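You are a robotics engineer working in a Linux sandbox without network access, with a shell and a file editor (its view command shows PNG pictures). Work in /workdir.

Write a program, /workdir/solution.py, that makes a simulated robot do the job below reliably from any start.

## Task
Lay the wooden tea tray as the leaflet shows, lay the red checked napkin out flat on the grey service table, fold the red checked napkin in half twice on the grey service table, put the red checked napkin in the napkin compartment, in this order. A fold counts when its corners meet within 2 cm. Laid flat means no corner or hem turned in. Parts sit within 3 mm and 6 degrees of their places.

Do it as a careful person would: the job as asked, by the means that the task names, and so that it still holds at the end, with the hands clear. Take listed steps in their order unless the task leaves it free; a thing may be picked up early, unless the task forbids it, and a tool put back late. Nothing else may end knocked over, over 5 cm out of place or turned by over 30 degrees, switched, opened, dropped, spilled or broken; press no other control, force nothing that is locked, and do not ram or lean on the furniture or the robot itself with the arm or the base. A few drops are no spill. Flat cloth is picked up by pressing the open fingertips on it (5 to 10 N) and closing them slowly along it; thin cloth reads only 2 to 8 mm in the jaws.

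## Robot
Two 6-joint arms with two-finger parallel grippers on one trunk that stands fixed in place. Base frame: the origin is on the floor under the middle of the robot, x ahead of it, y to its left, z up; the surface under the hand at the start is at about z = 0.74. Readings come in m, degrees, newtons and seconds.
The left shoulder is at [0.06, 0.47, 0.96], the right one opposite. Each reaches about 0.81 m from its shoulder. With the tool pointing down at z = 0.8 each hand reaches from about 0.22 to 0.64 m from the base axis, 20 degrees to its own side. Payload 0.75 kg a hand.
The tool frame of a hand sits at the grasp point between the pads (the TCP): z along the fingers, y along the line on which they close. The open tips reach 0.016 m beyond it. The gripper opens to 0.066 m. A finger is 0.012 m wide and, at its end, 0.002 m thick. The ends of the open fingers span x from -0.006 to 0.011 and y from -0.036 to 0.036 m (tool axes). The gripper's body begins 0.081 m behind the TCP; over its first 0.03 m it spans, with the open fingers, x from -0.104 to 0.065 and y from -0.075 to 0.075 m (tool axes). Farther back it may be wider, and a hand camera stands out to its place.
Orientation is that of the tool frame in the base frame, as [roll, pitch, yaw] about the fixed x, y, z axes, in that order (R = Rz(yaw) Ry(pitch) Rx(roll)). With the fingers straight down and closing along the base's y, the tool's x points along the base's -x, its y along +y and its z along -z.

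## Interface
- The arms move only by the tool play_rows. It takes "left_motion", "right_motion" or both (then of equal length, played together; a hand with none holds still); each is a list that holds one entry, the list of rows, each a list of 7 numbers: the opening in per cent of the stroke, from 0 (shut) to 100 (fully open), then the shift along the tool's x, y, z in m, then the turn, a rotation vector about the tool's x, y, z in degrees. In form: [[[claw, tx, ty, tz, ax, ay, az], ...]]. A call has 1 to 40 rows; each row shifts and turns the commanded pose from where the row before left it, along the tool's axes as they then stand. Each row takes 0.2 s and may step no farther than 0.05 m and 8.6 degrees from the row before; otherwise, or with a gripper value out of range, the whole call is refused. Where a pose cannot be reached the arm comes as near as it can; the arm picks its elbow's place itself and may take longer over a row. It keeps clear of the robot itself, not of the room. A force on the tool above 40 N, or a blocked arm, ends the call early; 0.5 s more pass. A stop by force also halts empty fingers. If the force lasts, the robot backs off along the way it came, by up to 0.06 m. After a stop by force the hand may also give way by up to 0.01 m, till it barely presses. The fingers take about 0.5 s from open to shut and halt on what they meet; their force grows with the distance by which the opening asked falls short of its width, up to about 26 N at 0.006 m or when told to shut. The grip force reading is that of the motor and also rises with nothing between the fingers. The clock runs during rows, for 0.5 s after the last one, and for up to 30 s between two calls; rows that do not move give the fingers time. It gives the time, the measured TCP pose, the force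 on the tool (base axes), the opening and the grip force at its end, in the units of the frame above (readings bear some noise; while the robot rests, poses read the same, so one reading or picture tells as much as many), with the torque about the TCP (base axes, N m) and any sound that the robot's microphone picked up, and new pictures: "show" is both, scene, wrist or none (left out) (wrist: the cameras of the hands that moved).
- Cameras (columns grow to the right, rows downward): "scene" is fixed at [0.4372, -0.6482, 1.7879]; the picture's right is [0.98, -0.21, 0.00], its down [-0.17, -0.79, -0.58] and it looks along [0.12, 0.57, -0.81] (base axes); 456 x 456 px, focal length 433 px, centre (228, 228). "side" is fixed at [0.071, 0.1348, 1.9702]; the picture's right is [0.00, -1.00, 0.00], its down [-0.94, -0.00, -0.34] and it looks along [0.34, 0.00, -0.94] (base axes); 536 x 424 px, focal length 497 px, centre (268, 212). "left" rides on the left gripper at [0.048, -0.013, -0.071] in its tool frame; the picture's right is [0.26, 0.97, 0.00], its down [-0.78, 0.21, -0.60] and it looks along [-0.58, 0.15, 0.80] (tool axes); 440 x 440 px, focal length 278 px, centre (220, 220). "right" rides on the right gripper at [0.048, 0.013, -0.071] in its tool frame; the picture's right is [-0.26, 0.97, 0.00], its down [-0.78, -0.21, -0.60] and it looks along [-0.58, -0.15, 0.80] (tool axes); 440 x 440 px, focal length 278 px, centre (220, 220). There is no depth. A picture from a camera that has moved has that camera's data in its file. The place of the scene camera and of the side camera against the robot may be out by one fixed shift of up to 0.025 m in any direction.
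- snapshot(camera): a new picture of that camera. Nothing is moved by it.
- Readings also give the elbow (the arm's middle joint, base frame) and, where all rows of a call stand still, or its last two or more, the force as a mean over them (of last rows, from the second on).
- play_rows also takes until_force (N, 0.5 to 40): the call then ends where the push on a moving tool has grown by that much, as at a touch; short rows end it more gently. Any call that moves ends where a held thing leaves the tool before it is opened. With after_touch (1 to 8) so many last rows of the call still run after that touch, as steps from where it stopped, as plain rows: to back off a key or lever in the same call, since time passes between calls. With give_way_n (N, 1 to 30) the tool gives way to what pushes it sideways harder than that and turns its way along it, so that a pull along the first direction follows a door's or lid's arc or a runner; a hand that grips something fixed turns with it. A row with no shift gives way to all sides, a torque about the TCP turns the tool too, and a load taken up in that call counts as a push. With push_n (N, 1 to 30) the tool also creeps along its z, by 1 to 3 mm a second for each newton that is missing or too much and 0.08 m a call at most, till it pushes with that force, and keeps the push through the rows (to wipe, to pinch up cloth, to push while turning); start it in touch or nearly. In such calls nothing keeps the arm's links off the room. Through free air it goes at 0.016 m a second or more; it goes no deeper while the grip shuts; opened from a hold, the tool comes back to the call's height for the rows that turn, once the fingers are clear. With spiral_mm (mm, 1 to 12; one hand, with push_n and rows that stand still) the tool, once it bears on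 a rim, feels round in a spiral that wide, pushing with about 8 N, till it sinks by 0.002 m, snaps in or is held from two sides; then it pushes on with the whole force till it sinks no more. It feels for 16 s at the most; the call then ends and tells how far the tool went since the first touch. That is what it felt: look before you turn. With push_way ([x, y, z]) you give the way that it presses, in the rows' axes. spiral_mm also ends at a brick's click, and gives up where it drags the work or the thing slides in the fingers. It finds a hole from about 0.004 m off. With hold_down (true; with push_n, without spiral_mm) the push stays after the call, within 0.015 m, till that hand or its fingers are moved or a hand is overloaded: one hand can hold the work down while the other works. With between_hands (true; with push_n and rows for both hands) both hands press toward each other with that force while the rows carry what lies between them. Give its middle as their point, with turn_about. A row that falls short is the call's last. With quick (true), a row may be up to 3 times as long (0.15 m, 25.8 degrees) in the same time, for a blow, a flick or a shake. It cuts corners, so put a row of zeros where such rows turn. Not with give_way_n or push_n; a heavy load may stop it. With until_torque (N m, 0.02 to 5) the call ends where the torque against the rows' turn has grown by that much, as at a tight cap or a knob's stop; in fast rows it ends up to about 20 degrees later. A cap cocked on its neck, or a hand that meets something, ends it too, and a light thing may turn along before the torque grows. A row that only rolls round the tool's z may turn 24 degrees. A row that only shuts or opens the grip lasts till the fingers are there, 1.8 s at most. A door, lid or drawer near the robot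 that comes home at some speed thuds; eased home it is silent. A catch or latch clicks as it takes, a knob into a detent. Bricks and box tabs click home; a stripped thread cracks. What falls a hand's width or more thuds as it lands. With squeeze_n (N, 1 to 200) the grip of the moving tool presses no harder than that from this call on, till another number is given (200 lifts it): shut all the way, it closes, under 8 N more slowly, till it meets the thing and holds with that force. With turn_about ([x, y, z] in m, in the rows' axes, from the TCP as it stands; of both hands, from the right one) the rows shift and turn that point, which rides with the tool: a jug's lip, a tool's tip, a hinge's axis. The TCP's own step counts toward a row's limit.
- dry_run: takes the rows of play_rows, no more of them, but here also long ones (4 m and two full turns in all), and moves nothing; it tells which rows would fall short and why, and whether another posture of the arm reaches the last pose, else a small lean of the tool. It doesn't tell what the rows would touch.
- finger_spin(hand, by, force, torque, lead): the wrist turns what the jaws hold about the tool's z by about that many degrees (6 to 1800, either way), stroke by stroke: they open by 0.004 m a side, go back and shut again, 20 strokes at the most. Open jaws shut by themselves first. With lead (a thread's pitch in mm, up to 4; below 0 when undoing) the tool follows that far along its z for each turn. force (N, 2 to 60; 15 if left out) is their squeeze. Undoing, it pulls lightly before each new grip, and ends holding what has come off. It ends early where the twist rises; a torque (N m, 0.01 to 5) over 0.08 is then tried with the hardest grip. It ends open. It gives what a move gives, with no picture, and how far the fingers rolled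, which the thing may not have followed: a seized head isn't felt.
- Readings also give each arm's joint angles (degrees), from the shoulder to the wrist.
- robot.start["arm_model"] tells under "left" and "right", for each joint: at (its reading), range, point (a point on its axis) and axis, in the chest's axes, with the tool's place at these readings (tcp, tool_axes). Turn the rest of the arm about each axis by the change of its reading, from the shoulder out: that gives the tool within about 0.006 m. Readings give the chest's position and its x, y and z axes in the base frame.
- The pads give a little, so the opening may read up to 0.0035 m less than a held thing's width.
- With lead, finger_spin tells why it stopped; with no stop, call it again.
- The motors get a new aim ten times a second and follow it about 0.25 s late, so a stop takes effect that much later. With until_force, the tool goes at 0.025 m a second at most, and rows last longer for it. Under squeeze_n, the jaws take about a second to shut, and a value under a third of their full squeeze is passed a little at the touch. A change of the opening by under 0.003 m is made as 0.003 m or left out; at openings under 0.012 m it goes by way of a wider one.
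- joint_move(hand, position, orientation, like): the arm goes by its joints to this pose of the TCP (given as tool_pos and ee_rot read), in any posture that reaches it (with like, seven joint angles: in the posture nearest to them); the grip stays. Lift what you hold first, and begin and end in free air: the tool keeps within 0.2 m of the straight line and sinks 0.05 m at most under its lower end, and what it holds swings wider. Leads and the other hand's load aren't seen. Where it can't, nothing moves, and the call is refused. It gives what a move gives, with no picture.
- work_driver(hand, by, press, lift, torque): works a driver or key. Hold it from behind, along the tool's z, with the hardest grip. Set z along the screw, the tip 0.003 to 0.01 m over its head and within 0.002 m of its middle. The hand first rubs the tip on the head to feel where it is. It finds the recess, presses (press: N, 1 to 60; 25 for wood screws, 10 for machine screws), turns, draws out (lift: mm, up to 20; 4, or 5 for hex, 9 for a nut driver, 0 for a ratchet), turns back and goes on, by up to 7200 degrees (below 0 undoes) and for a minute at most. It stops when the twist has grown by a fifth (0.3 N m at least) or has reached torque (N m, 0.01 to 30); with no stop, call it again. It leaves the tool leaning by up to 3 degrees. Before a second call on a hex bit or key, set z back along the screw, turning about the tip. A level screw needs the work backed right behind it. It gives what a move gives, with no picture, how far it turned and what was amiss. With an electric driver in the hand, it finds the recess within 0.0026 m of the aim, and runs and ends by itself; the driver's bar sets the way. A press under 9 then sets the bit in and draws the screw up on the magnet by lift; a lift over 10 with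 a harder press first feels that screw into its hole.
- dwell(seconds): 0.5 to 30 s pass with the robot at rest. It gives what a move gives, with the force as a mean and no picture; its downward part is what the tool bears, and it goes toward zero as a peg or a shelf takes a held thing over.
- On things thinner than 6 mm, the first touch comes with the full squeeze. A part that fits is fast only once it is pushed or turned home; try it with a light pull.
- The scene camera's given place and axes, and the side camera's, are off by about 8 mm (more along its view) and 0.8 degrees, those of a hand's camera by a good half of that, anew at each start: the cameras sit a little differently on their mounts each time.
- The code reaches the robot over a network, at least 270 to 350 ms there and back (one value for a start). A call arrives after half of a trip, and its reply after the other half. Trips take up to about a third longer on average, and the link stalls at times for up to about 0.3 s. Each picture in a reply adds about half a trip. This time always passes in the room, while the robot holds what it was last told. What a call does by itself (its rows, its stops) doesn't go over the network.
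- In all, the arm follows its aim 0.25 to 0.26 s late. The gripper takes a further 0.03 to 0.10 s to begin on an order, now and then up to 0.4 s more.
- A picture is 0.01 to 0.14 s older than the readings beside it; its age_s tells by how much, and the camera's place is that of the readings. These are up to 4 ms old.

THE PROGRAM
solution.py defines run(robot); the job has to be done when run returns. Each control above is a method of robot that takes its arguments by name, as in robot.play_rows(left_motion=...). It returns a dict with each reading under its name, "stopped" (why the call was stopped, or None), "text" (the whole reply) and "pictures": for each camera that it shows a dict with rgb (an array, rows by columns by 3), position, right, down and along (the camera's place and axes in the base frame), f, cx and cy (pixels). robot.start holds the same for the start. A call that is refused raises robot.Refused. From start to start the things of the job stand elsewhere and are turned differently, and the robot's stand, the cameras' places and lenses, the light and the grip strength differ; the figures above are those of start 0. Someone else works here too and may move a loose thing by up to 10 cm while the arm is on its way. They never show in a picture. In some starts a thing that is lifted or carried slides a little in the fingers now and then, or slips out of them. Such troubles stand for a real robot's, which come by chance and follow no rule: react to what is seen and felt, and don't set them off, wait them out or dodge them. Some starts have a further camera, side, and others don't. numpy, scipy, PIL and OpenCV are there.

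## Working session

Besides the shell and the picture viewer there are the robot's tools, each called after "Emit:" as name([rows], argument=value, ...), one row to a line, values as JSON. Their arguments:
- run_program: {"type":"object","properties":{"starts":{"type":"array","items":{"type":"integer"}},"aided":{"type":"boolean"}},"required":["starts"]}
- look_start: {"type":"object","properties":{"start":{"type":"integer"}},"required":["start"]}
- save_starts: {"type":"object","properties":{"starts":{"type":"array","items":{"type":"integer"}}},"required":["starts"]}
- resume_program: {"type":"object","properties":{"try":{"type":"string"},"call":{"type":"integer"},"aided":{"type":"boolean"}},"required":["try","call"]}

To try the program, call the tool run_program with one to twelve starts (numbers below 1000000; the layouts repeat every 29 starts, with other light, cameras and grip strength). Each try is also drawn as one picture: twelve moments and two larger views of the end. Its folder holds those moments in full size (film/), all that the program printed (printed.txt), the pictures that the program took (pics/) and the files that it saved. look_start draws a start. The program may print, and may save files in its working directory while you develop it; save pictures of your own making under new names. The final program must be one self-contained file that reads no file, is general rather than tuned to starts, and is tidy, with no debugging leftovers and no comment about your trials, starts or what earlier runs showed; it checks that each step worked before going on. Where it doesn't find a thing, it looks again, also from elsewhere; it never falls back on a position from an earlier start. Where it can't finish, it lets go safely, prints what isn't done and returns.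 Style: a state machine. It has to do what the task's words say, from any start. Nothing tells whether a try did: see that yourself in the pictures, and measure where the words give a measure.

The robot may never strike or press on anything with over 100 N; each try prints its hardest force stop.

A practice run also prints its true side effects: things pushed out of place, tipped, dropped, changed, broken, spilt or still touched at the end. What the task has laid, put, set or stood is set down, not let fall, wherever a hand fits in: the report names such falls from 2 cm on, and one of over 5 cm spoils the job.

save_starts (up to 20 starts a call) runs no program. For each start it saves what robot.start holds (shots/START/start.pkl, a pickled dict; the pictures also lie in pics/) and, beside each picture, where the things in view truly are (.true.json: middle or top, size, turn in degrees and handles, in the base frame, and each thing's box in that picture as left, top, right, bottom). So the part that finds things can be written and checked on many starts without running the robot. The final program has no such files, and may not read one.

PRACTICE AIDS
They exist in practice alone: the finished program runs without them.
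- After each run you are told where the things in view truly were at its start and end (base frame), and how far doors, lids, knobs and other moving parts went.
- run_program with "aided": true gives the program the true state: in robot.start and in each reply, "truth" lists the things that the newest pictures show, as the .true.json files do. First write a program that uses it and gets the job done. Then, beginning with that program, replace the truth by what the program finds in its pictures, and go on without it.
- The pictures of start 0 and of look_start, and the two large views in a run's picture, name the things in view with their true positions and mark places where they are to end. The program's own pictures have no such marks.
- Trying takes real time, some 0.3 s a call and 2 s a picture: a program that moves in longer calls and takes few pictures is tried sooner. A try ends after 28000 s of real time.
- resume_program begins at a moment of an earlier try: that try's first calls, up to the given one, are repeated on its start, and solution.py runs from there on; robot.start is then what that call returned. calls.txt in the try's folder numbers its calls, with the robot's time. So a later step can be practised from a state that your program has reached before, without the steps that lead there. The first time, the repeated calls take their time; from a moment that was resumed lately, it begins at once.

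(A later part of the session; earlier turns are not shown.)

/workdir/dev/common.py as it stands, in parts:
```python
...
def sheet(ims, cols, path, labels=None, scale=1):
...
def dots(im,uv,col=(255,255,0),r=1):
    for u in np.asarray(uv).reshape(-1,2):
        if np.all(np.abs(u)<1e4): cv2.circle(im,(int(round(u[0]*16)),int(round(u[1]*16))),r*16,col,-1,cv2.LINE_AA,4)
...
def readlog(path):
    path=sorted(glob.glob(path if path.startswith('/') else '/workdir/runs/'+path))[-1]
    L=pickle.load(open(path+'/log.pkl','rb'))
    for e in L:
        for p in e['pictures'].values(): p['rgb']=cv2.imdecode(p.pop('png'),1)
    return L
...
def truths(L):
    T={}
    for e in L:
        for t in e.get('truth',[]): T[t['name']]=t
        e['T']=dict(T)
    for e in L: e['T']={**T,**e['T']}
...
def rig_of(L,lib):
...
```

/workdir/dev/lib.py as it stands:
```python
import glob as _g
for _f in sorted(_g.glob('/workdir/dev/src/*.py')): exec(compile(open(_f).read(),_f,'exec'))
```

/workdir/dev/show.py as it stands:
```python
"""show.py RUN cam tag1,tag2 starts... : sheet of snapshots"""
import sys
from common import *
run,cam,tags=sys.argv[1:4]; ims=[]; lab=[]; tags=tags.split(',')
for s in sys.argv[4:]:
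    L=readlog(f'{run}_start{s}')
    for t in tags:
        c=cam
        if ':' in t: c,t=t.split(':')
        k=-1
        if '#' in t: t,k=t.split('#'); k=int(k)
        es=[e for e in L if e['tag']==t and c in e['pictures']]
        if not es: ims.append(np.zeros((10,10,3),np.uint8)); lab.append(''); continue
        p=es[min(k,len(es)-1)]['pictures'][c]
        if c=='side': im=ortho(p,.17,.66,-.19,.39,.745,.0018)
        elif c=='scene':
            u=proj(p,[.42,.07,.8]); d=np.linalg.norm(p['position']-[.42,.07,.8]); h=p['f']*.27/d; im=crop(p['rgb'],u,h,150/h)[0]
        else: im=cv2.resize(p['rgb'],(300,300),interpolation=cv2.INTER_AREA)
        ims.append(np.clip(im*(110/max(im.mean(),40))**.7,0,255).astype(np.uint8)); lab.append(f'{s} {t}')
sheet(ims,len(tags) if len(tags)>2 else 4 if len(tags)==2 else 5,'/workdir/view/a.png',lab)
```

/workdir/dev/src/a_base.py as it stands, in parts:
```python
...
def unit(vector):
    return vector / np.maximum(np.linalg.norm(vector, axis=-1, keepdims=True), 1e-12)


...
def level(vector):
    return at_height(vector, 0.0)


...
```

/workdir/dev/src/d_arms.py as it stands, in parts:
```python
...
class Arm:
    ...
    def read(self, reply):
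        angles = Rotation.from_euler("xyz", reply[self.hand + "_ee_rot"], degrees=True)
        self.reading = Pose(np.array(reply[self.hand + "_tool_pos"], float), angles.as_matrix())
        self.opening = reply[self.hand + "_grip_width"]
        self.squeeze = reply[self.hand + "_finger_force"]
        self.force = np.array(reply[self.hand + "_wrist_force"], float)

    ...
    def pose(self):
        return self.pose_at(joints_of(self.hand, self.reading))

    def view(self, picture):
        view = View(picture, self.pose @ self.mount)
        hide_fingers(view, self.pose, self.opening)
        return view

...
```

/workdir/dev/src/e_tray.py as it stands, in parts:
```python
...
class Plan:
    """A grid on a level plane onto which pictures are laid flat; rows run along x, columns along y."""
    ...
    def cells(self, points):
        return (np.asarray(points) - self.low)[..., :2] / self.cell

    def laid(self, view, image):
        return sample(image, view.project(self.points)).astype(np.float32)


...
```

Emit:
run_program(starts=[8,9,15,17,21,25,37,38,44,46,50,54], aided=true)

```text
start 8: the program ran to its end; ended at 144 s after 62 calls; force stops 0; side effects: none; picture: runs/023_start8/film.png
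truly, at the start (base frame, m): small steel teapot middle [0.56, 0.443, 0.78], turned 32.0 degrees; tea infuser middle [0.292, 0.388, 0.764], turned -69.0 degrees; teapot lid middle [0.387, 0.442, 0.755], turned -68.0 degrees; clay cup middle [0.42, 0.318, 0.771], turned -158.0 degrees; red checked napkin middle [0.433, 0.08, 0.741], its own corners [[0.254, 0.235, 0.741], [0.279, -0.087, 0.741], [0.601, -0.069, 0.744], [0.576, 0.253, 0.741]], 100% lying open; grey service table top [0.52, 0.04, 0.74], turned -90.0 degrees; napkin compartment top [0.319, -0.305, 0.746], turned -90.0 degrees; wooden tea tray middle [0.388, -0.305, 0.753], turned -90.0 degrees
truly, at the end (base frame, m): small steel teapot middle [0.56, 0.443, 0.78], turned 32.0 degrees; tea infuser middle [0.292, 0.388, 0.764], turned -69.0 degrees; teapot lid middle [0.387, 0.442, 0.755], turned -68.0 degrees; clay cup middle [0.42, 0.318, 0.771], turned -158.0 degrees; red checked napkin middle [0.342, 0.012, 0.746], its own corners [[0.439, -0.078, 0.741], [0.439, 0.018, 0.741], [0.446, 0.031, 0.741], [0.439, -0.05, 0.742]], 32% lying open; grey service table top [0.52, 0.04, 0.74], turned -90.0 degrees; napkin compartment top [0.319, -0.305, 0.746], turned -90.0 degrees; wooden tea tray middle [0.388, -0.305, 0.753], turned -90.0 degrees
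Traceback (most recent call last):
  File "/workdir/dev/harness.py", line 27, in run
    try: fn(r)
         ~~^^^
  File "solution.py", line 16, in run
    held=s.take(cl,mode); box=s.tray(COMPARTMENT); s.hang_lay(held,box+.117*heading(-45),-45,.22,'C')
  File "/workdir/dev/xn.py", line 117, in take
    if rig[h].opening<.0007: raise Trouble('no hold')
                             ^^^^^^^^^^^^^^^^^^^^^^^^
lib.Trouble: no hold
lib.Trouble: no hold | real 503

start 9: the program ran to its end; ended at 184 s after 72 calls; force stops 0; side effects: none; picture: runs/023_start9/film.png
truly, at the start (base frame, m): small steel teapot middle [0.533, 0.534, 0.78], turned -125.0 degrees; tea infuser middle [0.425, 0.307, 0.764], turned 35.0 degrees; teapot lid middle [0.285, 0.337, 0.755], turned 0.0 degrees; clay cup middle [0.36, 0.516, 0.771], turned 153.0 degrees; red checked napkin middle [0.439, 0.065, 0.74], its own corners [[0.236, 0.186, 0.741], [0.317, -0.126, 0.741], [0.631, -0.052, 0.741], [0.55, 0.261, 0.741]], 100% lying open; grey service table top [0.57, 0.09, 0.74], turned -90.0 degrees; napkin compartment top [0.369, -0.255, 0.746], turned -90.0 degrees; wooden tea tray middle [0.438, -0.255, 0.753], turned -90.0 degrees
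truly, at the end (base frame, m): small steel teapot middle [0.533, 0.534, 0.78], turned -125.0 degrees; tea infuser middle [0.425, 0.307, 0.764], turned 35.0 degrees; teapot lid middle [0.285, 0.337, 0.755], turned 0.0 degrees; clay cup middle [0.36, 0.516, 0.771], turned 153.0 degrees; red checked napkin middle [0.357, -0.259, 0.756], its own corners [[0.266, -0.196, 0.769], [0.318, -0.21, 0.746], [0.343, -0.166, 0.747], [0.296, -0.172, 0.747]], 28% lying open; grey service table top [0.57, 0.09, 0.74], turned -90.0 degrees; napkin compartment top [0.369, -0.255, 0.746], turned -90.0 degrees; wooden tea tray middle [0.438, -0.255, 0.753], turned -90.0 degrees
C done    0-3 -4,-38  1-2 13,-49  2-3 29,37   max 86 z 29,6,7,7 top 47 open 0.28 w 656 660 t183 | real 635

start 15: the program ran to its end; ended at 187 s after 72 calls; force stops 0; side effects: none; picture: runs/023_start15/film.png
truly, at the start (base frame, m): small steel teapot middle [0.591, 0.38, 0.78], turned -140.0 degrees; tea infuser middle [0.345, 0.328, 0.764], turned -103.0 degrees; teapot lid middle [0.457, 0.404, 0.755], turned -177.0 degrees; clay cup middle [0.439, 0.546, 0.771], turned 44.0 degrees; red checked napkin middle [0.467, 0.069, 0.74], its own corners [[0.267, 0.196, 0.741], [0.339, -0.119, 0.741], [0.655, -0.053, 0.746], [0.583, 0.262, 0.741]], 100% lying open; grey service table top [0.57, 0.09, 0.74], turned -90.0 degrees; napkin compartment top [0.369, -0.255, 0.746], turned -90.0 degrees; wooden tea tray middle [0.438, -0.255, 0.753], turned -90.0 degrees
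truly, at the end (base frame, m): small steel teapot middle [0.591, 0.38, 0.78], turned -140.0 degrees; tea infuser middle [0.345, 0.328, 0.764], turned -103.0 degrees; teapot lid middle [0.457, 0.404, 0.755], turned -177.0 degrees; clay cup middle [0.439, 0.546, 0.771], turned 44.0 degrees; red checked napkin middle [0.358, -0.278, 0.759], its own corners [[0.234, -0.267, 0.745], [0.328, -0.22, 0.747], [0.335, -0.193, 0.748], [0.249, -0.241, 0.763]], 28% lying open; grey service table top [0.57, 0.09, 0.74], turned -90.0 degrees; napkin compartment top [0.369, -0.255, 0.746], turned -90.0 degrees; wooden tea tray middle [0.438, -0.255, 0.753], turned -90.0 degrees
C done    0-3 8,-29   1-2 14,-24  2-3 27,95   max 125 z 5,7,8,23 top 46 open 0.28 w 659 659 t187 | real 705

start 17: the program ran to its end; ended at 159 s after 65 calls; force stops 0; side effects: none; picture: runs/023_start17/film.png
truly, at the start (base frame, m): small steel teapot middle [0.604, 0.325, 0.78], turned -82.0 degrees; tea infuser middle [0.387, 0.353, 0.764], turned -89.0 degrees; teapot lid middle [0.368, 0.518, 0.755], turned 15.0 degrees; clay cup middle [0.497, 0.596, 0.771], turned 27.0 degrees; red checked napkin middle [0.412, 0.103, 0.74], its own corners [[0.209, 0.225, 0.74], [0.289, -0.088, 0.741], [0.604, -0.014, 0.741], [0.523, 0.299, 0.741]], 100% lying open; grey service table top [0.57, 0.09, 0.74], turned -90.0 degrees; napkin compartment top [0.369, -0.255, 0.746], turned -90.0 degrees; wooden tea tray middle [0.438, -0.255, 0.753], turned -90.0 degrees
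truly, at the end (base frame, m): small steel teapot middle [0.604, 0.325, 0.78], turned -82.0 degrees; tea infuser middle [0.387, 0.353, 0.764], turned -89.0 degrees; teapot lid middle [0.368, 0.518, 0.755], turned 15.0 degrees; clay cup middle [0.497, 0.596, 0.771], turned 27.0 degrees; red checked napkin middle [0.351, 0.021, 0.755], its own corners [[0.4, 0.012, 0.748], [0.424, -0.044, 0.741], [0.475, 0.026, 0.741], [0.43, 0.006, 0.743]], 25% lying open; grey service table top [0.57, 0.09, 0.74], turned -90.0 degrees; napkin compartment top [0.369, -0.255, 0.746], turned -90.0 degrees; wooden tea tray middle [0.438, -0.255, 0.753], turned -90.0 degrees
Traceback (most recent call last):
  File "/workdir/dev/harness.py", line 27, in run
    try: fn(r)
         ~~^^^
  File "solution.py", line 16, in run
    held=s.take(cl,mode); box=s.tray(COMPARTMENT); s.hang_lay(held,box+.117*heading(-45),-45,.22,'C')
  File "/workdir/dev/xn.py", line 117, in take
    if rig[h].opening<.0007: raise Trouble('no hold')
                             ^^^^^^^^^^^^^^^^^^^^^^^^
lib.Trouble: no hold
lib.Trouble: no hold | real 486

start 21: the program ran to its end; ended at 63 s after 23 calls; force stops 0; side effects: bt napkin is still touched; picture: runs/023_start21/film.png
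truly, at the start (base frame, m): small steel teapot middle [0.552, 0.508, 0.78], turned -7.0 degrees; tea infuser middle [0.471, 0.34, 0.764], turned 47.0 degrees; teapot lid middle [0.632, 0.29, 0.755], turned 68.0 degrees; clay cup middle [0.289, 0.48, 0.771], turned 123.0 degrees; red checked napkin middle [0.453, 0.127, 0.74], its own corners [[0.279, 0.287, 0.741], [0.294, -0.035, 0.741], [0.617, -0.027, 0.741], [0.602, 0.296, 0.741]], 100% lying open; grey service table top [0.57, 0.09, 0.74], turned -90.0 degrees; napkin compartment top [0.369, -0.255, 0.746], turned -90.0 degrees; wooden tea tray middle [0.438, -0.255, 0.753], turned -90.0 degrees
truly, at the end (base frame, m): small steel teapot middle [0.552, 0.508, 0.78], turned -7.0 degrees; tea infuser middle [0.471, 0.34, 0.764], turned 47.0 degrees; teapot lid middle [0.632, 0.29, 0.755], turned 68.0 degrees; clay cup middle [0.289, 0.48, 0.771], turned 123.0 degrees; red checked napkin middle [0.385, 0.069, 0.746], its own corners [[0.29, 0.208, 0.741], [0.308, -0.07, 0.742], [0.307, -0.072, 0.741], [0.3, 0.205, 0.741]], 48% lying open; grey service table top [0.57, 0.09, 0.74], turned -90.0 degrees; napkin compartment top [0.369, -0.255, 0.746], turned -90.0 degrees; tea tray leaflet middle [0.768, 0.002, 0.873], turned -86.0 degrees; wooden tea tray middle [0.438, -0.255, 0.753], turned -90.0 degrees
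Traceback (most recent call last):
  File "/workdir/dev/harness.py", line 27, in run
    try: fn(r)
         ~~^^^
  File "solution.py", line 12, in run
    cl=s.fold2(w,far,[(A,0,0),(A,15,.004)])
  File "/workdir/dev/xn.py", line 95, in fold2
    span=s.grab(span,w,push); way=heading(180); end=replace(span,centre=np.array([max(.28,s.edge+.025),-.012,0]),bearing=90)
  File "/workdir/dev/xn.py", line 57, in grab
    if min(rig[h].opening for h in HANDS)<.0007: raise Trouble('no pinch')
                                                 ^^^^^^^^^^^^^^^^^^^^^^^^^
lib.Trouble: no pinch
lib.Trouble: no pinch | real 178

start 25: the program ran to its end; ended at 175 s after 69 calls; force stops 0; side effects: none; picture: runs/023_start25/film.png
truly, at the start (base frame, m): small steel teapot middle [0.621, 0.435, 0.78], turned 65.0 degrees; tea infuser middle [0.486, 0.322, 0.764], turned 172.0 degrees; teapot lid middle [0.316, 0.312, 0.755], turned 99.0 degrees; clay cup middle [0.493, 0.578, 0.771], turned -99.0 degrees; red checked napkin middle [0.468, 0.088, 0.74], its own corners [[0.337, 0.285, 0.741], [0.276, -0.033, 0.741], [0.592, -0.1, 0.741], [0.653, 0.217, 0.741]], 100% lying open; grey service table top [0.57, 0.09, 0.74], turned -90.0 degrees; napkin compartment top [0.369, -0.255, 0.746], turned -90.0 degrees; wooden tea tray middle [0.438, -0.255, 0.753], turned -90.0 degrees
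truly, at the end (base frame, m): small steel teapot middle [0.621, 0.435, 0.78], turned 65.0 degrees; tea infuser middle [0.486, 0.322, 0.764], turned 172.0 degrees; teapot lid middle [0.316, 0.312, 0.755], turned 99.0 degrees; clay cup middle [0.493, 0.578, 0.771], turned -99.0 degrees; red checked napkin middle [0.37, -0.264, 0.759], its own corners [[0.315, -0.147, 0.747], [0.4, -0.244, 0.754], [0.384, -0.205, 0.747], [0.296, -0.175, 0.78]], 28% lying open; grey service table top [0.57, 0.09, 0.74], turned -90.0 degrees; napkin compartment top [0.369, -0.255, 0.746], turned -90.0 degrees; wooden tea tray middle [0.438, -0.255, 0.753], turned -90.0 degrees
C done    0-3 -6,33   1-2 39,-16  2-3 83,41   max 129 z 7,14,7,40 top 54 open 0.28 w 657 660 t175 | real 622

start 37: the program ran to its end; ended at 200 s after 74 calls; force stops 0; side effects: none; picture: runs/023_start37/film.png
truly, at the start (base frame, m): small steel teapot middle [0.56, 0.443, 0.78], turned 32.0 degrees; tea infuser middle [0.292, 0.388, 0.764], turned -69.0 degrees; teapot lid middle [0.387, 0.442, 0.755], turned -68.0 degrees; clay cup middle [0.42, 0.318, 0.771], turned -158.0 degrees; red checked napkin middle [0.433, 0.08, 0.741], its own corners [[0.254, 0.235, 0.741], [0.279, -0.087, 0.741], [0.601, -0.069, 0.744], [0.576, 0.253, 0.741]], 100% lying open; grey service table top [0.52, 0.04, 0.74], turned -90.0 degrees; napkin compartment top [0.319, -0.305, 0.746], turned -90.0 degrees; wooden tea tray middle [0.388, -0.305, 0.753], turned -90.0 degrees
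truly, at the end (base frame, m): small steel teapot middle [0.56, 0.443, 0.78], turned 32.0 degrees; tea infuser middle [0.292, 0.388, 0.764], turned -69.0 degrees; teapot lid middle [0.387, 0.442, 0.755], turned -68.0 degrees; clay cup middle [0.42, 0.318, 0.771], turned -158.0 degrees; red checked napkin middle [0.373, -0.371, 0.762], its own corners [[0.285, -0.359, 0.766], [0.352, -0.359, 0.746], [0.334, -0.314, 0.748], [0.322, -0.339, 0.747]], 15% lying open; grey service table top [0.52, 0.04, 0.74], turned -90.0 degrees; napkin compartment top [0.319, -0.305, 0.746], turned -90.0 degrees; wooden tea tray middle [0.388, -0.305, 0.753], turned -90.0 degrees
C done    0-3 -12,-40 1-2 45,-19  2-3 -9,26   max 70 z 26,6,8,7 top 77 open 0.15 w 659 659 t200 | real 706

start 38: the program ran to its end; ended at 183 s after 73 calls; force stops 0; side effects: none; picture: runs/023_start38/film.png
truly, at the start (base frame, m): small steel teapot middle [0.533, 0.534, 0.78], turned -125.0 degrees; tea infuser middle [0.425, 0.307, 0.764], turned 35.0 degrees; teapot lid middle [0.285, 0.337, 0.755], turned 0.0 degrees; clay cup middle [0.36, 0.516, 0.771], turned 153.0 degrees; red checked napkin middle [0.439, 0.065, 0.74], its own corners [[0.236, 0.186, 0.741], [0.317, -0.126, 0.741], [0.631, -0.052, 0.741], [0.55, 0.261, 0.741]], 100% lying open; grey service table top [0.57, 0.09, 0.74], turned -90.0 degrees; napkin compartment top [0.369, -0.255, 0.746], turned -90.0 degrees; wooden tea tray middle [0.438, -0.255, 0.753], turned -90.0 degrees
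truly, at the end (base frame, m): small steel teapot middle [0.533, 0.534, 0.78], turned -125.0 degrees; tea infuser middle [0.425, 0.307, 0.764], turned 35.0 degrees; teapot lid middle [0.285, 0.337, 0.755], turned 0.0 degrees; clay cup middle [0.36, 0.516, 0.771], turned 153.0 degrees; red checked napkin middle [0.404, -0.294, 0.76], its own corners [[0.321, -0.212, 0.747], [0.418, -0.284, 0.747], [0.363, -0.235, 0.746], [0.322, -0.191, 0.747]], 23% lying open; grey service table top [0.57, 0.09, 0.74], turned -90.0 degrees; napkin compartment top [0.369, -0.255, 0.746], turned -90.0 degrees; wooden tea tray middle [0.438, -0.255, 0.753], turned -90.0 degrees
C done    0-3 14,-16  1-2 74,4    2-3 60,-2   max 134 z 7,7,6,7 top 61 open 0.23 w 658 658 t182 | real 664

start 44: the program ran to its end; ended at 200 s after 73 calls; force stops 0; side effects: none; picture: runs/023_start44/film.png
truly, at the start (base frame, m): small steel teapot middle [0.591, 0.38, 0.78], turned -140.0 degrees; tea infuser middle [0.345, 0.328, 0.764], turned -103.0 degrees; teapot lid middle [0.457, 0.404, 0.755], turned -177.0 degrees; clay cup middle [0.439, 0.546, 0.771], turned 44.0 degrees; red checked napkin middle [0.467, 0.069, 0.74], its own corners [[0.267, 0.196, 0.741], [0.339, -0.119, 0.741], [0.655, -0.053, 0.746], [0.583, 0.262, 0.741]], 100% lying open; grey service table top [0.57, 0.09, 0.74], turned -90.0 degrees; napkin compartment top [0.369, -0.255, 0.746], turned -90.0 degrees; wooden tea tray middle [0.438, -0.255, 0.753], turned -90.0 degrees
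truly, at the end (base frame, m): small steel teapot middle [0.591, 0.38, 0.78], turned -140.0 degrees; tea infuser middle [0.345, 0.328, 0.764], turned -103.0 degrees; teapot lid middle [0.457, 0.404, 0.755], turned -177.0 degrees; clay cup middle [0.439, 0.546, 0.771], turned 44.0 degrees; red checked napkin middle [0.443, -0.339, 0.775], its own corners [[0.401, -0.29, 0.747], [0.465, -0.338, 0.747], [0.439, -0.312, 0.747], [0.392, -0.319, 0.747]], 15% lying open; grey service table top [0.57, 0.09, 0.74], turned -90.0 degrees; napkin compartment top [0.369, -0.255, 0.746], turned -90.0 degrees; wooden tea tray middle [0.438, -0.255, 0.753], turned -90.0 degrees
C done    0-3 -14,27  1-2 37,0    2-3 28,38   max 80 z 7,7,7,7 top 76 open 0.15 w 655 660 t199 | real 784

start 46: the program ran to its end; ended at 205 s after 75 calls; force stops 0; side effects: none; picture: runs/023_start46/film.png
truly, at the start (base frame, m): small steel teapot middle [0.604, 0.325, 0.78], turned -82.0 degrees; tea infuser middle [0.387, 0.353, 0.764], turned -89.0 degrees; teapot lid middle [0.368, 0.518, 0.755], turned 15.0 degrees; clay cup middle [0.497, 0.596, 0.771], turned 27.0 degrees; red checked napkin middle [0.412, 0.103, 0.74], its own corners [[0.209, 0.225, 0.74], [0.289, -0.088, 0.741], [0.604, -0.014, 0.741], [0.523, 0.299, 0.741]], 100% lying open; grey service table top [0.57, 0.09, 0.74], turned -90.0 degrees; napkin compartment top [0.369, -0.255, 0.746], turned -90.0 degrees; wooden tea tray middle [0.438, -0.255, 0.753], turned -90.0 degrees
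truly, at the end (base frame, m): small steel teapot middle [0.604, 0.325, 0.78], turned -82.0 degrees; tea infuser middle [0.387, 0.353, 0.764], turned -89.0 degrees; teapot lid middle [0.368, 0.518, 0.755], turned 15.0 degrees; clay cup middle [0.497, 0.596, 0.771], turned 27.0 degrees; red checked napkin middle [0.444, -0.342, 0.775], its own corners [[0.366, -0.298, 0.747], [0.446, -0.322, 0.747], [0.44, -0.321, 0.747], [0.423, -0.274, 0.747]], 17% lying open; grey service table top [0.57, 0.09, 0.74], turned -90.0 degrees; napkin compartment top [0.369, -0.255, 0.746], turned -90.0 degrees; wooden tea tray middle [0.438, -0.255, 0.753], turned -90.0 degrees
C done    0-3 -23,-57 1-2 5,4     2-3 45,-21  max 84 z 7,7,7,7 top 91 open 0.17 w 657 657 t204 | real 708

start 50: the program ran to its end; ended at 209 s after 72 calls; force stops 0; side effects: none; picture: runs/023_start50/film.png
truly, at the start (base frame, m): small steel teapot middle [0.552, 0.508, 0.78], turned -7.0 degrees; tea infuser middle [0.471, 0.34, 0.764], turned 47.0 degrees; teapot lid middle [0.632, 0.29, 0.755], turned 68.0 degrees; clay cup middle [0.289, 0.48, 0.771], turned 123.0 degrees; red checked napkin middle [0.453, 0.127, 0.74], its own corners [[0.279, 0.287, 0.741], [0.294, -0.035, 0.741], [0.617, -0.027, 0.741], [0.602, 0.296, 0.741]], 100% lying open; grey service table top [0.57, 0.09, 0.74], turned -90.0 degrees; napkin compartment top [0.369, -0.255, 0.746], turned -90.0 degrees; wooden tea tray middle [0.438, -0.255, 0.753], turned -90.0 degrees; tea tray leaflet middle [0.768, 0.002, 0.873], turned -86.0 degrees
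truly, at the end (base frame, m): small steel teapot middle [0.552, 0.508, 0.78], turned -7.0 degrees; tea infuser middle [0.471, 0.34, 0.764], turned 47.0 degrees; teapot lid middle [0.632, 0.29, 0.755], turned 68.0 degrees; clay cup middle [0.289, 0.48, 0.771], turned 123.0 degrees; red checked napkin middle [0.41, -0.312, 0.766], its own corners [[0.332, -0.245, 0.749], [0.431, -0.35, 0.747], [0.393, -0.325, 0.747], [0.356, -0.263, 0.747]], 18% lying open; grey service table top [0.57, 0.09, 0.74], turned -90.0 degrees; napkin compartment top [0.369, -0.255, 0.746], turned -90.0 degrees; wooden tea tray middle [0.438, -0.255, 0.753], turned -90.0 degrees
C done    0-3 -30,-4  1-2 45,9    2-3 70,-18  max 144 z 9,7,7,7 top 86 open 0.18 w 660 660 t209 | real 793

start 54: the program ran to its end; ended at 196 s after 72 calls; force stops 0; side effects: none; picture: runs/023_start54/film.png
truly, at the start (base frame, m): small steel teapot middle [0.621, 0.435, 0.78], turned 65.0 degrees; tea infuser middle [0.486, 0.322, 0.764], turned 172.0 degrees; teapot lid middle [0.316, 0.312, 0.755], turned 99.0 degrees; clay cup middle [0.493, 0.578, 0.771], turned -99.0 degrees; red checked napkin middle [0.468, 0.088, 0.74], its own corners [[0.337, 0.285, 0.741], [0.276, -0.033, 0.741], [0.592, -0.1, 0.741], [0.653, 0.217, 0.741]], 100% lying open; grey service table top [0.57, 0.09, 0.74], turned -90.0 degrees; napkin compartment top [0.369, -0.255, 0.746], turned -90.0 degrees; wooden tea tray middle [0.438, -0.255, 0.753], turned -90.0 degrees
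truly, at the end (base frame, m): small steel teapot middle [0.621, 0.435, 0.78], turned 65.0 degrees; tea infuser middle [0.486, 0.322, 0.764], turned 172.0 degrees; teapot lid middle [0.316, 0.312, 0.755], turned 99.0 degrees; clay cup middle [0.493, 0.578, 0.771], turned -99.0 degrees; red checked napkin middle [0.434, -0.306, 0.765], its own corners [[0.34, -0.231, 0.752], [0.429, -0.303, 0.747], [0.395, -0.28, 0.758], [0.374, -0.206, 0.747]], 21% lying open; grey service table top [0.57, 0.09, 0.74], turned -90.0 degrees; napkin compartment top [0.369, -0.255, 0.746], turned -90.0 degrees; wooden tea tray middle [0.438, -0.255, 0.753], turned -90.0 degrees
C done    0-3 -6,-42  1-2 40,8    2-3 67,-37  max 115 z 12,7,18,7 top 69 open 0.21 w 655 660 t195 | real 688
```

```bash
cd /workdir/runs; for s in 8 9 15 17 21 25 37 38 44 46 50 54; do echo "== $s"; grep -v -E "^(Trace|  File|    |hang.*w 66|C |U low)" 023_start$s/out.txt | cut -c1-130; done; cd ../dev; python3 show.py 023 scene "F1 done,hang#0,F2 done,hang#1,U done" 9 15 25 38 50
```

```text
== 8
shift 0.003 w 0.045 far 0.006 scoop tray [ 0.387 -0.305  0.74 ]
  grab land -1,0,4 2,1,4 shut 0,0 2,2 w 23 23 len 298
F1 done   0-3 -8,5    1-2 -2,5    z 1,2,1,1 top 14 open 0.53 w 657 657 t42
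  F2 near -12 strip 15 far 156 leans (0, 14) b -0.9
  grab land 0,2,5 -2,3,4 shut 0,2 -3,4 w 20 27 len 152
hang      0-3 0,-8    1-2 2,-2    2-3 17,22   max 34 z 23,25,23,22 top 185 open 0.1 w 20 27 t68
F2 lay0   0-3 -3,-12  1-2 2,-2    2-3 6,-11   max 15 z 1,4,3,2 top 24 open 0.26 w 20 32 t74
F2 lay1   0-3 -5,-15  1-2 3,-4    2-3 3,-1    max 16 z 1,4,3,2 top 23 open 0.25 w 20 31 t83
  ! F2 lay1 17  ["right handan: row 2 (row 2: the arm would meet the robot's body; short by 0"]
F2 done   0-3 -6,-15  1-2 4,-3    2-3 3,-1    max 17 z 1,4,2,1 top 23 open 0.27 w 660 660 t96
  take scoop lean 6 w 29 22 reach 170
U done    0-3 -10,26  1-2 2,15    2-3 21,-79  max 109 z 1,1,1,2 top 31 open 0.32 w 660 657 t133
  take scoop lean 30 w 446 0 reach 196
lib.Trouble: no hold
== 9
shift 0.005 w 0.045 far 0.01 scoop tray [ 0.437 -0.254  0.74 ]
  grab land 0,1,-1 -1,0,3 shut 0,0 0,1 w 24 24 len 299
F1 done   0-3 11,13   1-2 -3,14   z 1,2,1,1 top 14 open 0.54 w 656 660 t43
  F2 near -21 strip 20 far 145 leans (2, 20) b -3.8
  grab land 0,0,0 -1,1,5 shut 3,0 -1,2 w 16 32 len 144
hang      0-3 -4,11   1-2 -12,-8  2-3 21,27   max 44 z 12,16,1,29 top 179 open 0.08 w 16 32 t76
F2 lay0   0-3 8,-2    1-2 -15,-10 2-3 32,14   max 35 z 1,2,1,2 top 32 open 0.27 w 16 32 t81
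F2 lay1   0-3 14,8    1-2 -16,-10 2-3 34,22   max 40 z 1,2,1,1 top 29 open 0.27 w 16 36 t91
F2 done   0-3 14,7    1-2 -15,-10 2-3 34,24   max 42 z 1,2,1,1 top 25 open 0.29 w 656 656 t105
  take scoop lean 6 w 36 24 reach 176
hang      0-3 -23,15  1-2 -42,43  2-3 30,-48  max 87 z 26,51,55,27 top 246 open 0.13 w 656 24 t128
U done    0-3 -9,31   1-2 -44,27  2-3 47,-17  max 76 z 2,24,23,12 top 31 open 0.26 w 656 660 t146
  take scoop lean 30 w 20 16 reach 167
hang      0-3 -8,-42  1-2 54,-36  2-3 -49,35  max 89 z 32,44,52,25 top 244 open 0.14 w 656 16 t168
== 15
shift 0.003 w 0.056 far 0.014 scoop tray [ 0.437 -0.256  0.74 ]
  grab land 1,-1,-1 0,0,3 shut 3,-3 2,0 w 19 22 len 296
F1 done   0-3 -11,3   1-2 0,4     z 1,2,1,1 top 15 open 0.53 w 656 659 t42
  F2 near -12 strip 14 far 156 leans (2, 18) b -1.0
  grab land 2,1,1 -3,1,5 shut 2,2 -5,2 w 35 29 len 147
hang      0-3 1,-13   1-2 -1,4    2-3 18,18   max 46 z 28,2,1,28 top 173 open 0.08 w 32 26 t73
F2 lay0   0-3 -3,-16  1-2 -4,2    2-3 35,11   max 47 z 1,2,1,1 top 26 open 0.28 w 32 26 t78
F2 lay1   0-3 -1,-15  1-2 -6,0    2-3 32,15   max 45 z 1,2,1,1 top 27 open 0.28 w 35 26 t88
F2 done   0-3 -2,-15  1-2 -5,1    2-3 32,15   max 45 z 1,2,1,1 top 22 open 0.3 w 659 659 t102
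  take scoop lean 6 w 26 26 reach 182
hang      0-3 -1,22   1-2 -14,15  2-3 -29,-65 max 91 z 34,54,41,40 top 242 open 0.11 w 659 26 t126
U done    0-3 -4,21   1-2 8,11    2-3 -30,-44 max 69 z 1,2,1,1 top 25 open 0.3 w 659 659 t143
  take scoop lean 6 w 29 26 reach 166
hang      0-3 16,-25  1-2 -5,-19  2-3 45,69   max 100 z 37,57,44,44 top 244 open 0.13 w 659 26 t162
== 17
shift 0.005 w 0.056 far 0.006 scoop tray [ 0.439 -0.253  0.74 ]
  grab land -1,0,-1 -1,0,0 shut -2,-2 -2,1 w 22 17 len 298
F1 done   0-3 29,16   1-2 21,19   z 1,2,1,1 top 21 open 0.56 w 661 661 t42
  F2 near -36 strip 25 far 147 leans (-2, 12) b -3.2
  grab land -1,0,1 2,0,-1 shut 0,0 2,0 w 17 17 len 167
hang      0-3 -7,63   1-2 -3,24   2-3 24,-1   max 73 z 12,39,28,26 top 187 open 0.11 w 17 17 t82
F2 lay0   0-3 -13,67  1-2 -7,25   2-3 6,-19   max 88 z 1,3,1,1 top 32 open 0.28 w 17 17 t87
F2 lay1   0-3 -11,72  1-2 -8,31   2-3 4,-14   max 87 z 1,3,1,1 top 33 open 0.27 w 17 17 t97
  ! F2 lay1 24  ["right handan: row 2 (row 2: the arm would meet the robot's body; short by 0"]
F2 done   0-3 -9,72   1-2 -7,31   2-3 5,-14   max 87 z 1,3,1,1 top 34 open 0.29 w 658 655 t110
  take scoop lean 6 w 25 20 reach 166
hang      0-3 12,23   1-2 -37,54  2-3 -4,-16  max 67 z 35,45,29,10 top 243 open 0.15 w 658 20 t134
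U done    0-3 30,5    1-2 19,82   2-3 -36,-32 max 84 z 8,1,1,3 top 35 open 0.24 w 658 661 t147
  take scoop lean 30 w 440 0 reach 183
lib.Trouble: no hold
== 21
shift 0.003 w 0.045 far 0.01 scoop tray [ 0.439 -0.256  0.74 ]
  grab land -2,1,-1 1,2,-1 shut -1,1 3,3 w 19 24 len 298
F1 done   0-3 -12,5   1-2 -4,5    z 1,1,1,1 top 16 open 0.53 w 656 659 t42
  F2 near -8 strip 9 far 157 leans (2, 16) b -1.2
  grab land -1,0,0 1,0,-3 shut 1,-1 1,2 w 0 16 len 146
lib.Trouble: no pinch
== 25
shift 0.005 w 0.045 far 0.014 scoop tray [ 0.437 -0.258  0.74 ]
  grab land -1,0,0 1,1,3 shut 0,0 3,3 w 21 21 len 295
F1 done   0-3 -10,5   1-2 -1,5    z 1,2,1,1 top 15 open 0.53 w 657 657 t39
  F2 near -12 strip 14 far 153 leans (4, 18) b -1.2
  grab land 0,0,2 -1,0,2 shut 1,0 -4,1 w 21 24 len 143
hang      0-3 -15,-3  1-2 -1,19   2-3 25,8    max 49 z 14,11,12,13 top 171 open 0.1 w 21 24 t69
F2 lay0   0-3 -3,-18  1-2 8,22    2-3 3,-16   max 28 z 1,3,1,1 top 30 open 0.26 w 21 24 t74
  ! F2 19  ["left hand n: row 18 (row 18: the arm would meet the robot's body; short by "]
F2 lay1   0-3 -6,-13  1-2 4,23    2-3 3,-4    max 35 z 1,3,3,2 top 33 open 0.26 w 21 24 t84
F2 done   0-3 -6,-12  1-2 5,23    2-3 3,-4    max 34 z 1,3,3,2 top 33 open 0.26 w 657 660 t97
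  take scoop lean 6 w 39 21 reach 181
hang      0-3 -55,43  1-2 -41,-8  2-3 4,-36   max 103 z 15,65,46,9 top 240 open 0.14 w 657 21 t120
U done    0-3 -68,23  1-2 -39,21  2-3 22,-66  max 129 z 2,9,24,1 top 35 open 0.26 w 657 660 t133
  take scoop lean 8 w 66 24 reach 133
hang      0-3 47,35   1-2 18,-13  2-3 72,44   max 110 z 15,102,84,47 top 246 open 0.14 w 657 24 t154
== 37
shift 0.003 w 0.056 far 0.006 across tray [ 0.388 -0.305  0.74 ]
  grab land 1,-1,0 2,2,3 shut 1,-2 4,1 w 22 22 len 298
F1 done   0-3 -11,4   1-2 -1,4    z 1,2,1,1 top 14 open 0.53 w 659 659 t46
  F2 near -7 strip 12 far 157 leans (0, 16) b -1.4
  grab land 0,0,3 -2,0,4 shut 1,0 -3,1 w 26 38 len 150
hang      0-3 -3,-18  1-2 0,-2    2-3 13,-4   max 21 z 13,15,11,12 top 178 open 0.07 w 26 38 t81
F2 lay0   0-3 -4,-19  1-2 1,-5    2-3 7,-12   max 19 z 1,2,1,1 top 33 open 0.25 w 26 38 t86
F2 lay1   0-3 -4,-18  1-2 4,-2    2-3 4,-8    max 18 z 1,3,2,1 top 27 open 0.25 w 26 19 t96
F2 done   0-3 -4,-19  1-2 3,-2    2-3 4,-8    max 19 z 1,3,2,1 top 21 open 0.27 w 659 659 t111
  take across lean 6 w 323 26 reach 204
hang      0-3 6,25    1-2 -7,1    2-3 1,-10   max 41 z 55,74,53,68 top 261 open 0.12 w 659 26 t135
U done    0-3 7,2     1-2 7,7     2-3 -20,-13 max 30 z 1,3,3,1 top 32 open 0.25 w 659 659 t152
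  take across lean 6 w 29 26 reach 182
hang      0-3 -17,-11 1-2 -1,-21  2-3 1,25    max 41 z 81,111,81,94 top 280 open 0.11 w 659 26 t181
== 38
shift 0.005 w 0.056 far 0.01 across tray [ 0.439 -0.255  0.74 ]
  grab land 0,3,-2 1,0,3 shut 1,2 2,4 w 23 14 len 299
F1 done   0-3 7,-6    1-2 40,-8   z 2,1,1,1 top 26 open 0.56 w 656 660 t43
  F2 near -20 strip 25 far 155 leans (-2, 22) b -4.5
  grab land 0,-1,0 0,1,5 shut -1,-1 1,2 w 30 109 len 152
hang      0-3 1,30    1-2 1,44    2-3 26,-10  max 51 z 7,26,27,12 top 179 open 0.1 w 29 106 t74
F2 lay0   0-3 -1,32   1-2 10,34   2-3 -9,-15  max 48 z 1,3,2,1 top 33 open 0.26 w 29 106 t79
F2 lay1   0-3 0,36    1-2 6,31    2-3 -14,-5  max 43 z 1,4,2,1 top 36 open 0.26 w 37 106 t89
F2 done   0-3 1,35    1-2 7,31    2-3 -14,-6  max 44 z 1,4,2,1 top 36 open 0.27 w 658 656 t102
  take across lean 6 w 19 19 reach 191
hang      0-3 16,12   1-2 0,1     2-3 0,-8    max 31 z 58,77,57,49 top 259 open 0.11 w 658 19 t128
U done    0-3 23,20   1-2 17,8    2-3 -4,2    max 33 z 1,4,2,1 top 36 open 0.25 w 658 659 t143
  take across lean 9 w 235 25 reach 162
hang      0-3 0,-11   1-2 19,-4   2-3 -4,6    max 101 z 44,127,79,27 top 261 open 0.13 w 658 24 t165
== 44
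shift 0.003 w 0.045 far 0.014 across tray [ 0.438 -0.257  0.74 ]
  grab land -2,1,2 2,1,2 shut -1,1 2,1 w 22 22 len 298
F1 done   0-3 -7,6    1-2 -3,6    z 1,2,1,1 top 14 open 0.53 w 660 660 t45
  F2 near -9 strip 14 far 154 leans (4, 18) b 0.9
  grab land 2,1,2 -3,0,5 shut 4,0 -5,1 w 16 37 len 141
hang      0-3 3,-11   1-2 2,5     2-3 3,-2    max 14 z 21,21,17,18 top 180 open 0.08 w 16 36 t77
F2 lay0   0-3 -5,-15  1-2 -1,2    2-3 5,-14   max 16 z 1,3,2,2 top 29 open 0.25 w 16 43 t82
F2 lay1   0-3 -7,-15  1-2 -3,2    2-3 5,-4    max 17 z 1,4,3,2 top 26 open 0.25 w 18 37 t92
F2 done   0-3 -8,-14  1-2 -2,1    2-3 4,-4    max 16 z 1,4,3,2 top 23 open 0.27 w 655 660 t106
  take across lean 6 w 61 21 reach 192
hang      0-3 8,14    1-2 0,5     2-3 -3,-9   max 26 z 75,91,82,85 top 259 open 0.12 w 655 22 t138
U done    0-3 -4,12   1-2 6,13    2-3 -5,-6   max 18 z 1,3,3,2 top 41 open 0.22 w 655 658 t153
  take across lean 30 w 67 29 reach 176
hang      0-3 -6,-3   1-2 -5,-4   2-3 18,38   max 68 z 90,144,124,110 top 271 open 0.12 w 655 27 t181
== 46
shift 0.005 w 0.045 far 0.006 across tray [ 0.44  -0.254  0.74 ]
  grab land 0,1,3 -1,-1,0 shut 2,1 -2,2 w 19 20 len 300
F1 done   0-3 11,4    1-2 8,4     z 1,2,1,1 top 17 open 0.51 w 659 658 t40
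  F2 near -18 strip 25 far 142 leans (2, 18) b 1.9
  grab land 2,0,3 -5,2,-1 shut 5,-1 -2,3 w 16 22 len 142
hang      0-3 -25,8   1-2 17,21   2-3 -1,8    max 46 z 15,15,15,16 top 179 open 0.11 w 16 22 t76
F2 lay0   0-3 -13,1   1-2 8,18    2-3 11,-14  max 32 z 1,1,1,1 top 33 open 0.26 w 16 22 t81
F2 lay1   0-3 -7,6    1-2 4,16    2-3 9,-14   max 26 z 1,3,1,1 top 34 open 0.26 w 16 22 t91
F2 done   0-3 -8,6    1-2 4,16    2-3 9,-14   max 26 z 1,3,1,1 top 35 open 0.26 w 657 660 t105
  take across lean 6 w 59 22 reach 179
hang      0-3 19,17   1-2 -2,2    2-3 -31,-2  max 71 z 47,92,76,53 top 267 open 0.12 w 657 22 t136
U done    0-3 9,22    1-2 5,1     2-3 -18,35  max 39 z 1,2,1,1 top 58 open 0.19 w 657 660 t157
  take across lean 6 w 343 16 reach 167
hang      0-3 24,-25  1-2 3,-1    2-3 37,-12  max 49 z 100,136,129,111 top 298 open 0.12 w 657 16 t180
== 50
shift 0.003 w 0.056 far 0.01 across tray [ 0.44  -0.257  0.74 ]
  grab land 1,-1,3 1,0,-1 shut 1,-3 4,1 w 22 22 len 298
F1 done   0-3 -9,4    1-2 -3,4    z 1,2,1,1 top 13 open 0.54 w 660 656 t41
  F2 near -8 strip 12 far 156 leans (4, 16) b -0.5
  grab land 1,2,2 -1,1,-3 shut 2,2 -1,4 w 28 32 len 145
hang      0-3 -7,-10  1-2 1,-4    2-3 3,-6    max 12 z 20,23,21,21 top 181 open 0.07 w 26 32 t78
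F2 lay0   0-3 -6,-15  1-2 5,-2    2-3 2,-15   max 18 z 1,2,1,2 top 27 open 0.26 w 28 32 t83
F2 lay1   0-3 -5,-9   1-2 2,-1    2-3 1,-10   max 12 z 1,3,2,1 top 27 open 0.26 w 26 36 t93
F2 done   0-3 -4,-9   1-2 3,-1    2-3 1,-10   max 12 z 1,3,2,1 top 19 open 0.27 w 660 660 t107
  take across lean 6 w 22 16 reach 182
U done    0-3 -8,13   1-2 22,19   2-3 14,-44  max 61 z 6,7,6,1 top 40 open 0.26 w 660 660 t153
  take across lean 14 w 48 42 reach 163
== 54
shift 0.005 w 0.056 far 0.014 across tray [ 0.437 -0.259  0.74 ]
  grab land 4,-1,2 -1,-1,1 shut 5,-3 -1,0 w 21 18 len 296
F1 done   0-3 -10,-5  1-2 22,-4   z 1,1,1,1 top 23 open 0.53 w 660 660 t42
  F2 near -18 strip 24 far 150 leans (4, 18) b 0.2
  grab land 0,1,3 -3,0,1 shut 1,1 -4,1 w 21 21 len 145
hang      0-3 -31,18  1-2 -5,36   2-3 24,-14  max 64 z 23,17,25,24 top 184 open 0.11 w 21 21 t76
F2 lay0   0-3 -22,11  1-2 15,49   2-3 2,-31   max 51 z 1,1,1,1 top 34 open 0.28 w 21 21 t81
  ! F2 20  ["left hand n: row 18 (row 18: the arm would meet the robot's body; short by "]
F2 lay1   0-3 -11,24  1-2 9,40    2-3 1,-27   max 52 z 0,2,1,1 top 35 open 0.27 w 21 21 t91
F2 done   0-3 -9,24   1-2 8,40    2-3 3,-26   max 51 z 0,2,1,1 top 29 open 0.29 w 655 655 t104
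  take across lean 6 w 18 18 reach 177
hang      0-3 -25,56  1-2 -11,33  2-3 -93,16  max 130 z 60,76,19,15 top 249 open 0.13 w 655 18 t131
U done    0-3 10,103  1-2 53,39   2-3 -82,51  max 107 z 7,1,1,13 top 42 open 0.23 w 655 658 t152
  take across lean 30 w 312 26 reach 164
hang      0-3 -16,-49 1-2 8,-6    2-3 42,-41  max 93 z 59,125,77,69 top 277 open 0.12 w 655 26 t175
```

View /workdir/view/a.png

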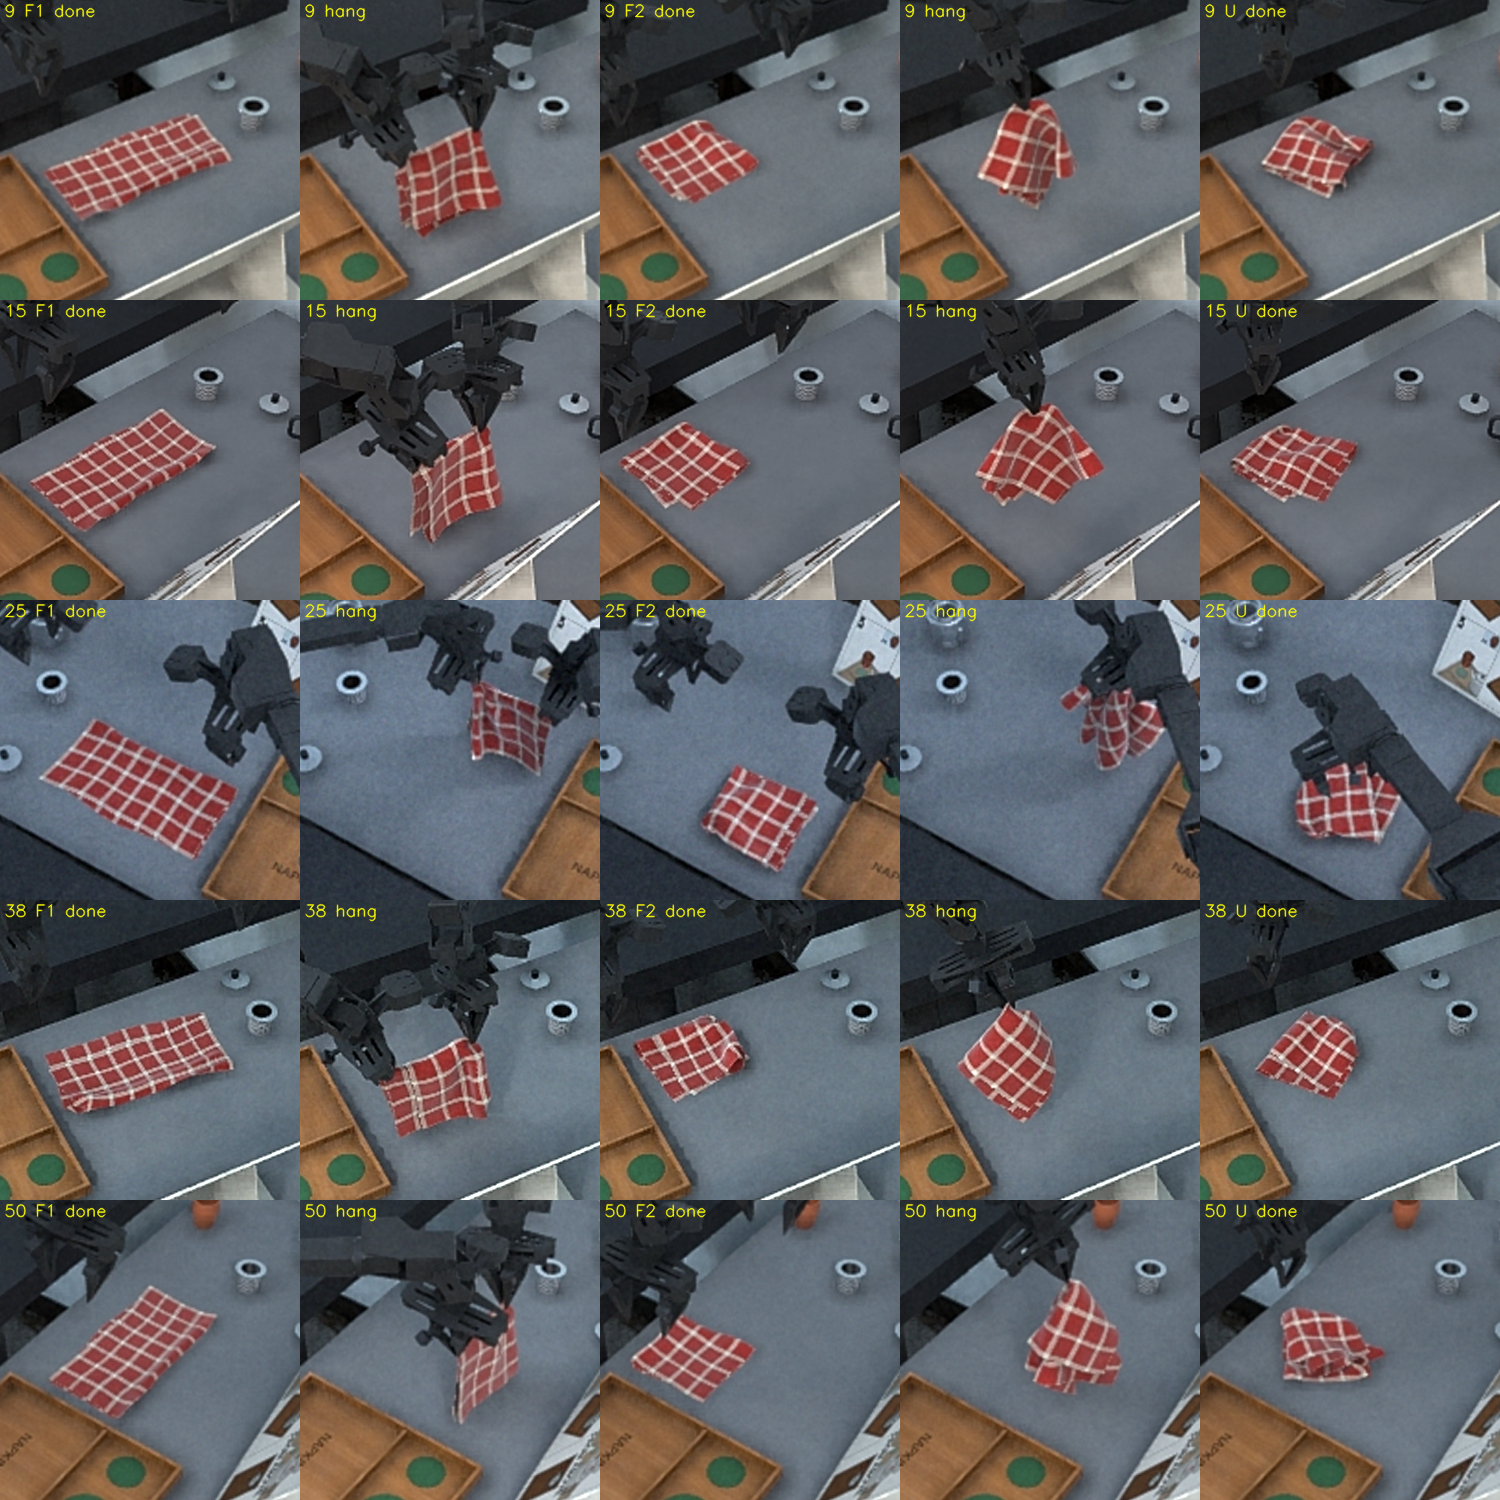

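```bash
cd /workdir/dev; cat > t_stripe.py <<'E'
from common import *
import lib as B
ims=[];lab=[]
for s in (15,44,50):
    L=readlog(f'023_start{s}'); truths(L); rig=rig_of(L,vars(B))
    for tag,k in (('pinch',0),('pinch2',0)):
        e=[e for e in L if e['tag']==tag and 'left' in e['pictures']][k]; C=np.array(e['T']['red checked napkin']['own_corners'])
        for h in B.HANDS:
            a=rig[h]; a.read(e); v=a.view(e['pictures'][h]); c=a.pose(B.TIP)
            pl=B.Plan(c[:2]-.07,c[:2]+.07,.0004,.7415); im=np.dstack([pl.laid(v,v.rgb[...,i].astype(np.float32)) for i in range(3)]); im=np.clip(im*110/im.mean(),0,255).astype(np.uint8).copy()
            if tag=='pinch': A,Bb=C[[0,3]].mean(0),C[[1,2]].mean(0)
            else:
                A=C.mean(0); Bb=A+.17*B.unit(np.cross(B.level(C[[0,3]].mean(0)-C[[1,2]].mean(0)),B.UP))
            dots(im,pl.cells(A+np.linspace(-.1,1.1,100)[:,None]*(Bb-A))[:,::-1],(0,255,255))
            ims.append(im[::-1,::-1]); lab.append(f'{s} {tag} {h}')
sheet(ims,4,'/workdir/view/a.png',lab)
E
python3 t_stripe.py
```

```text
(no output)
```

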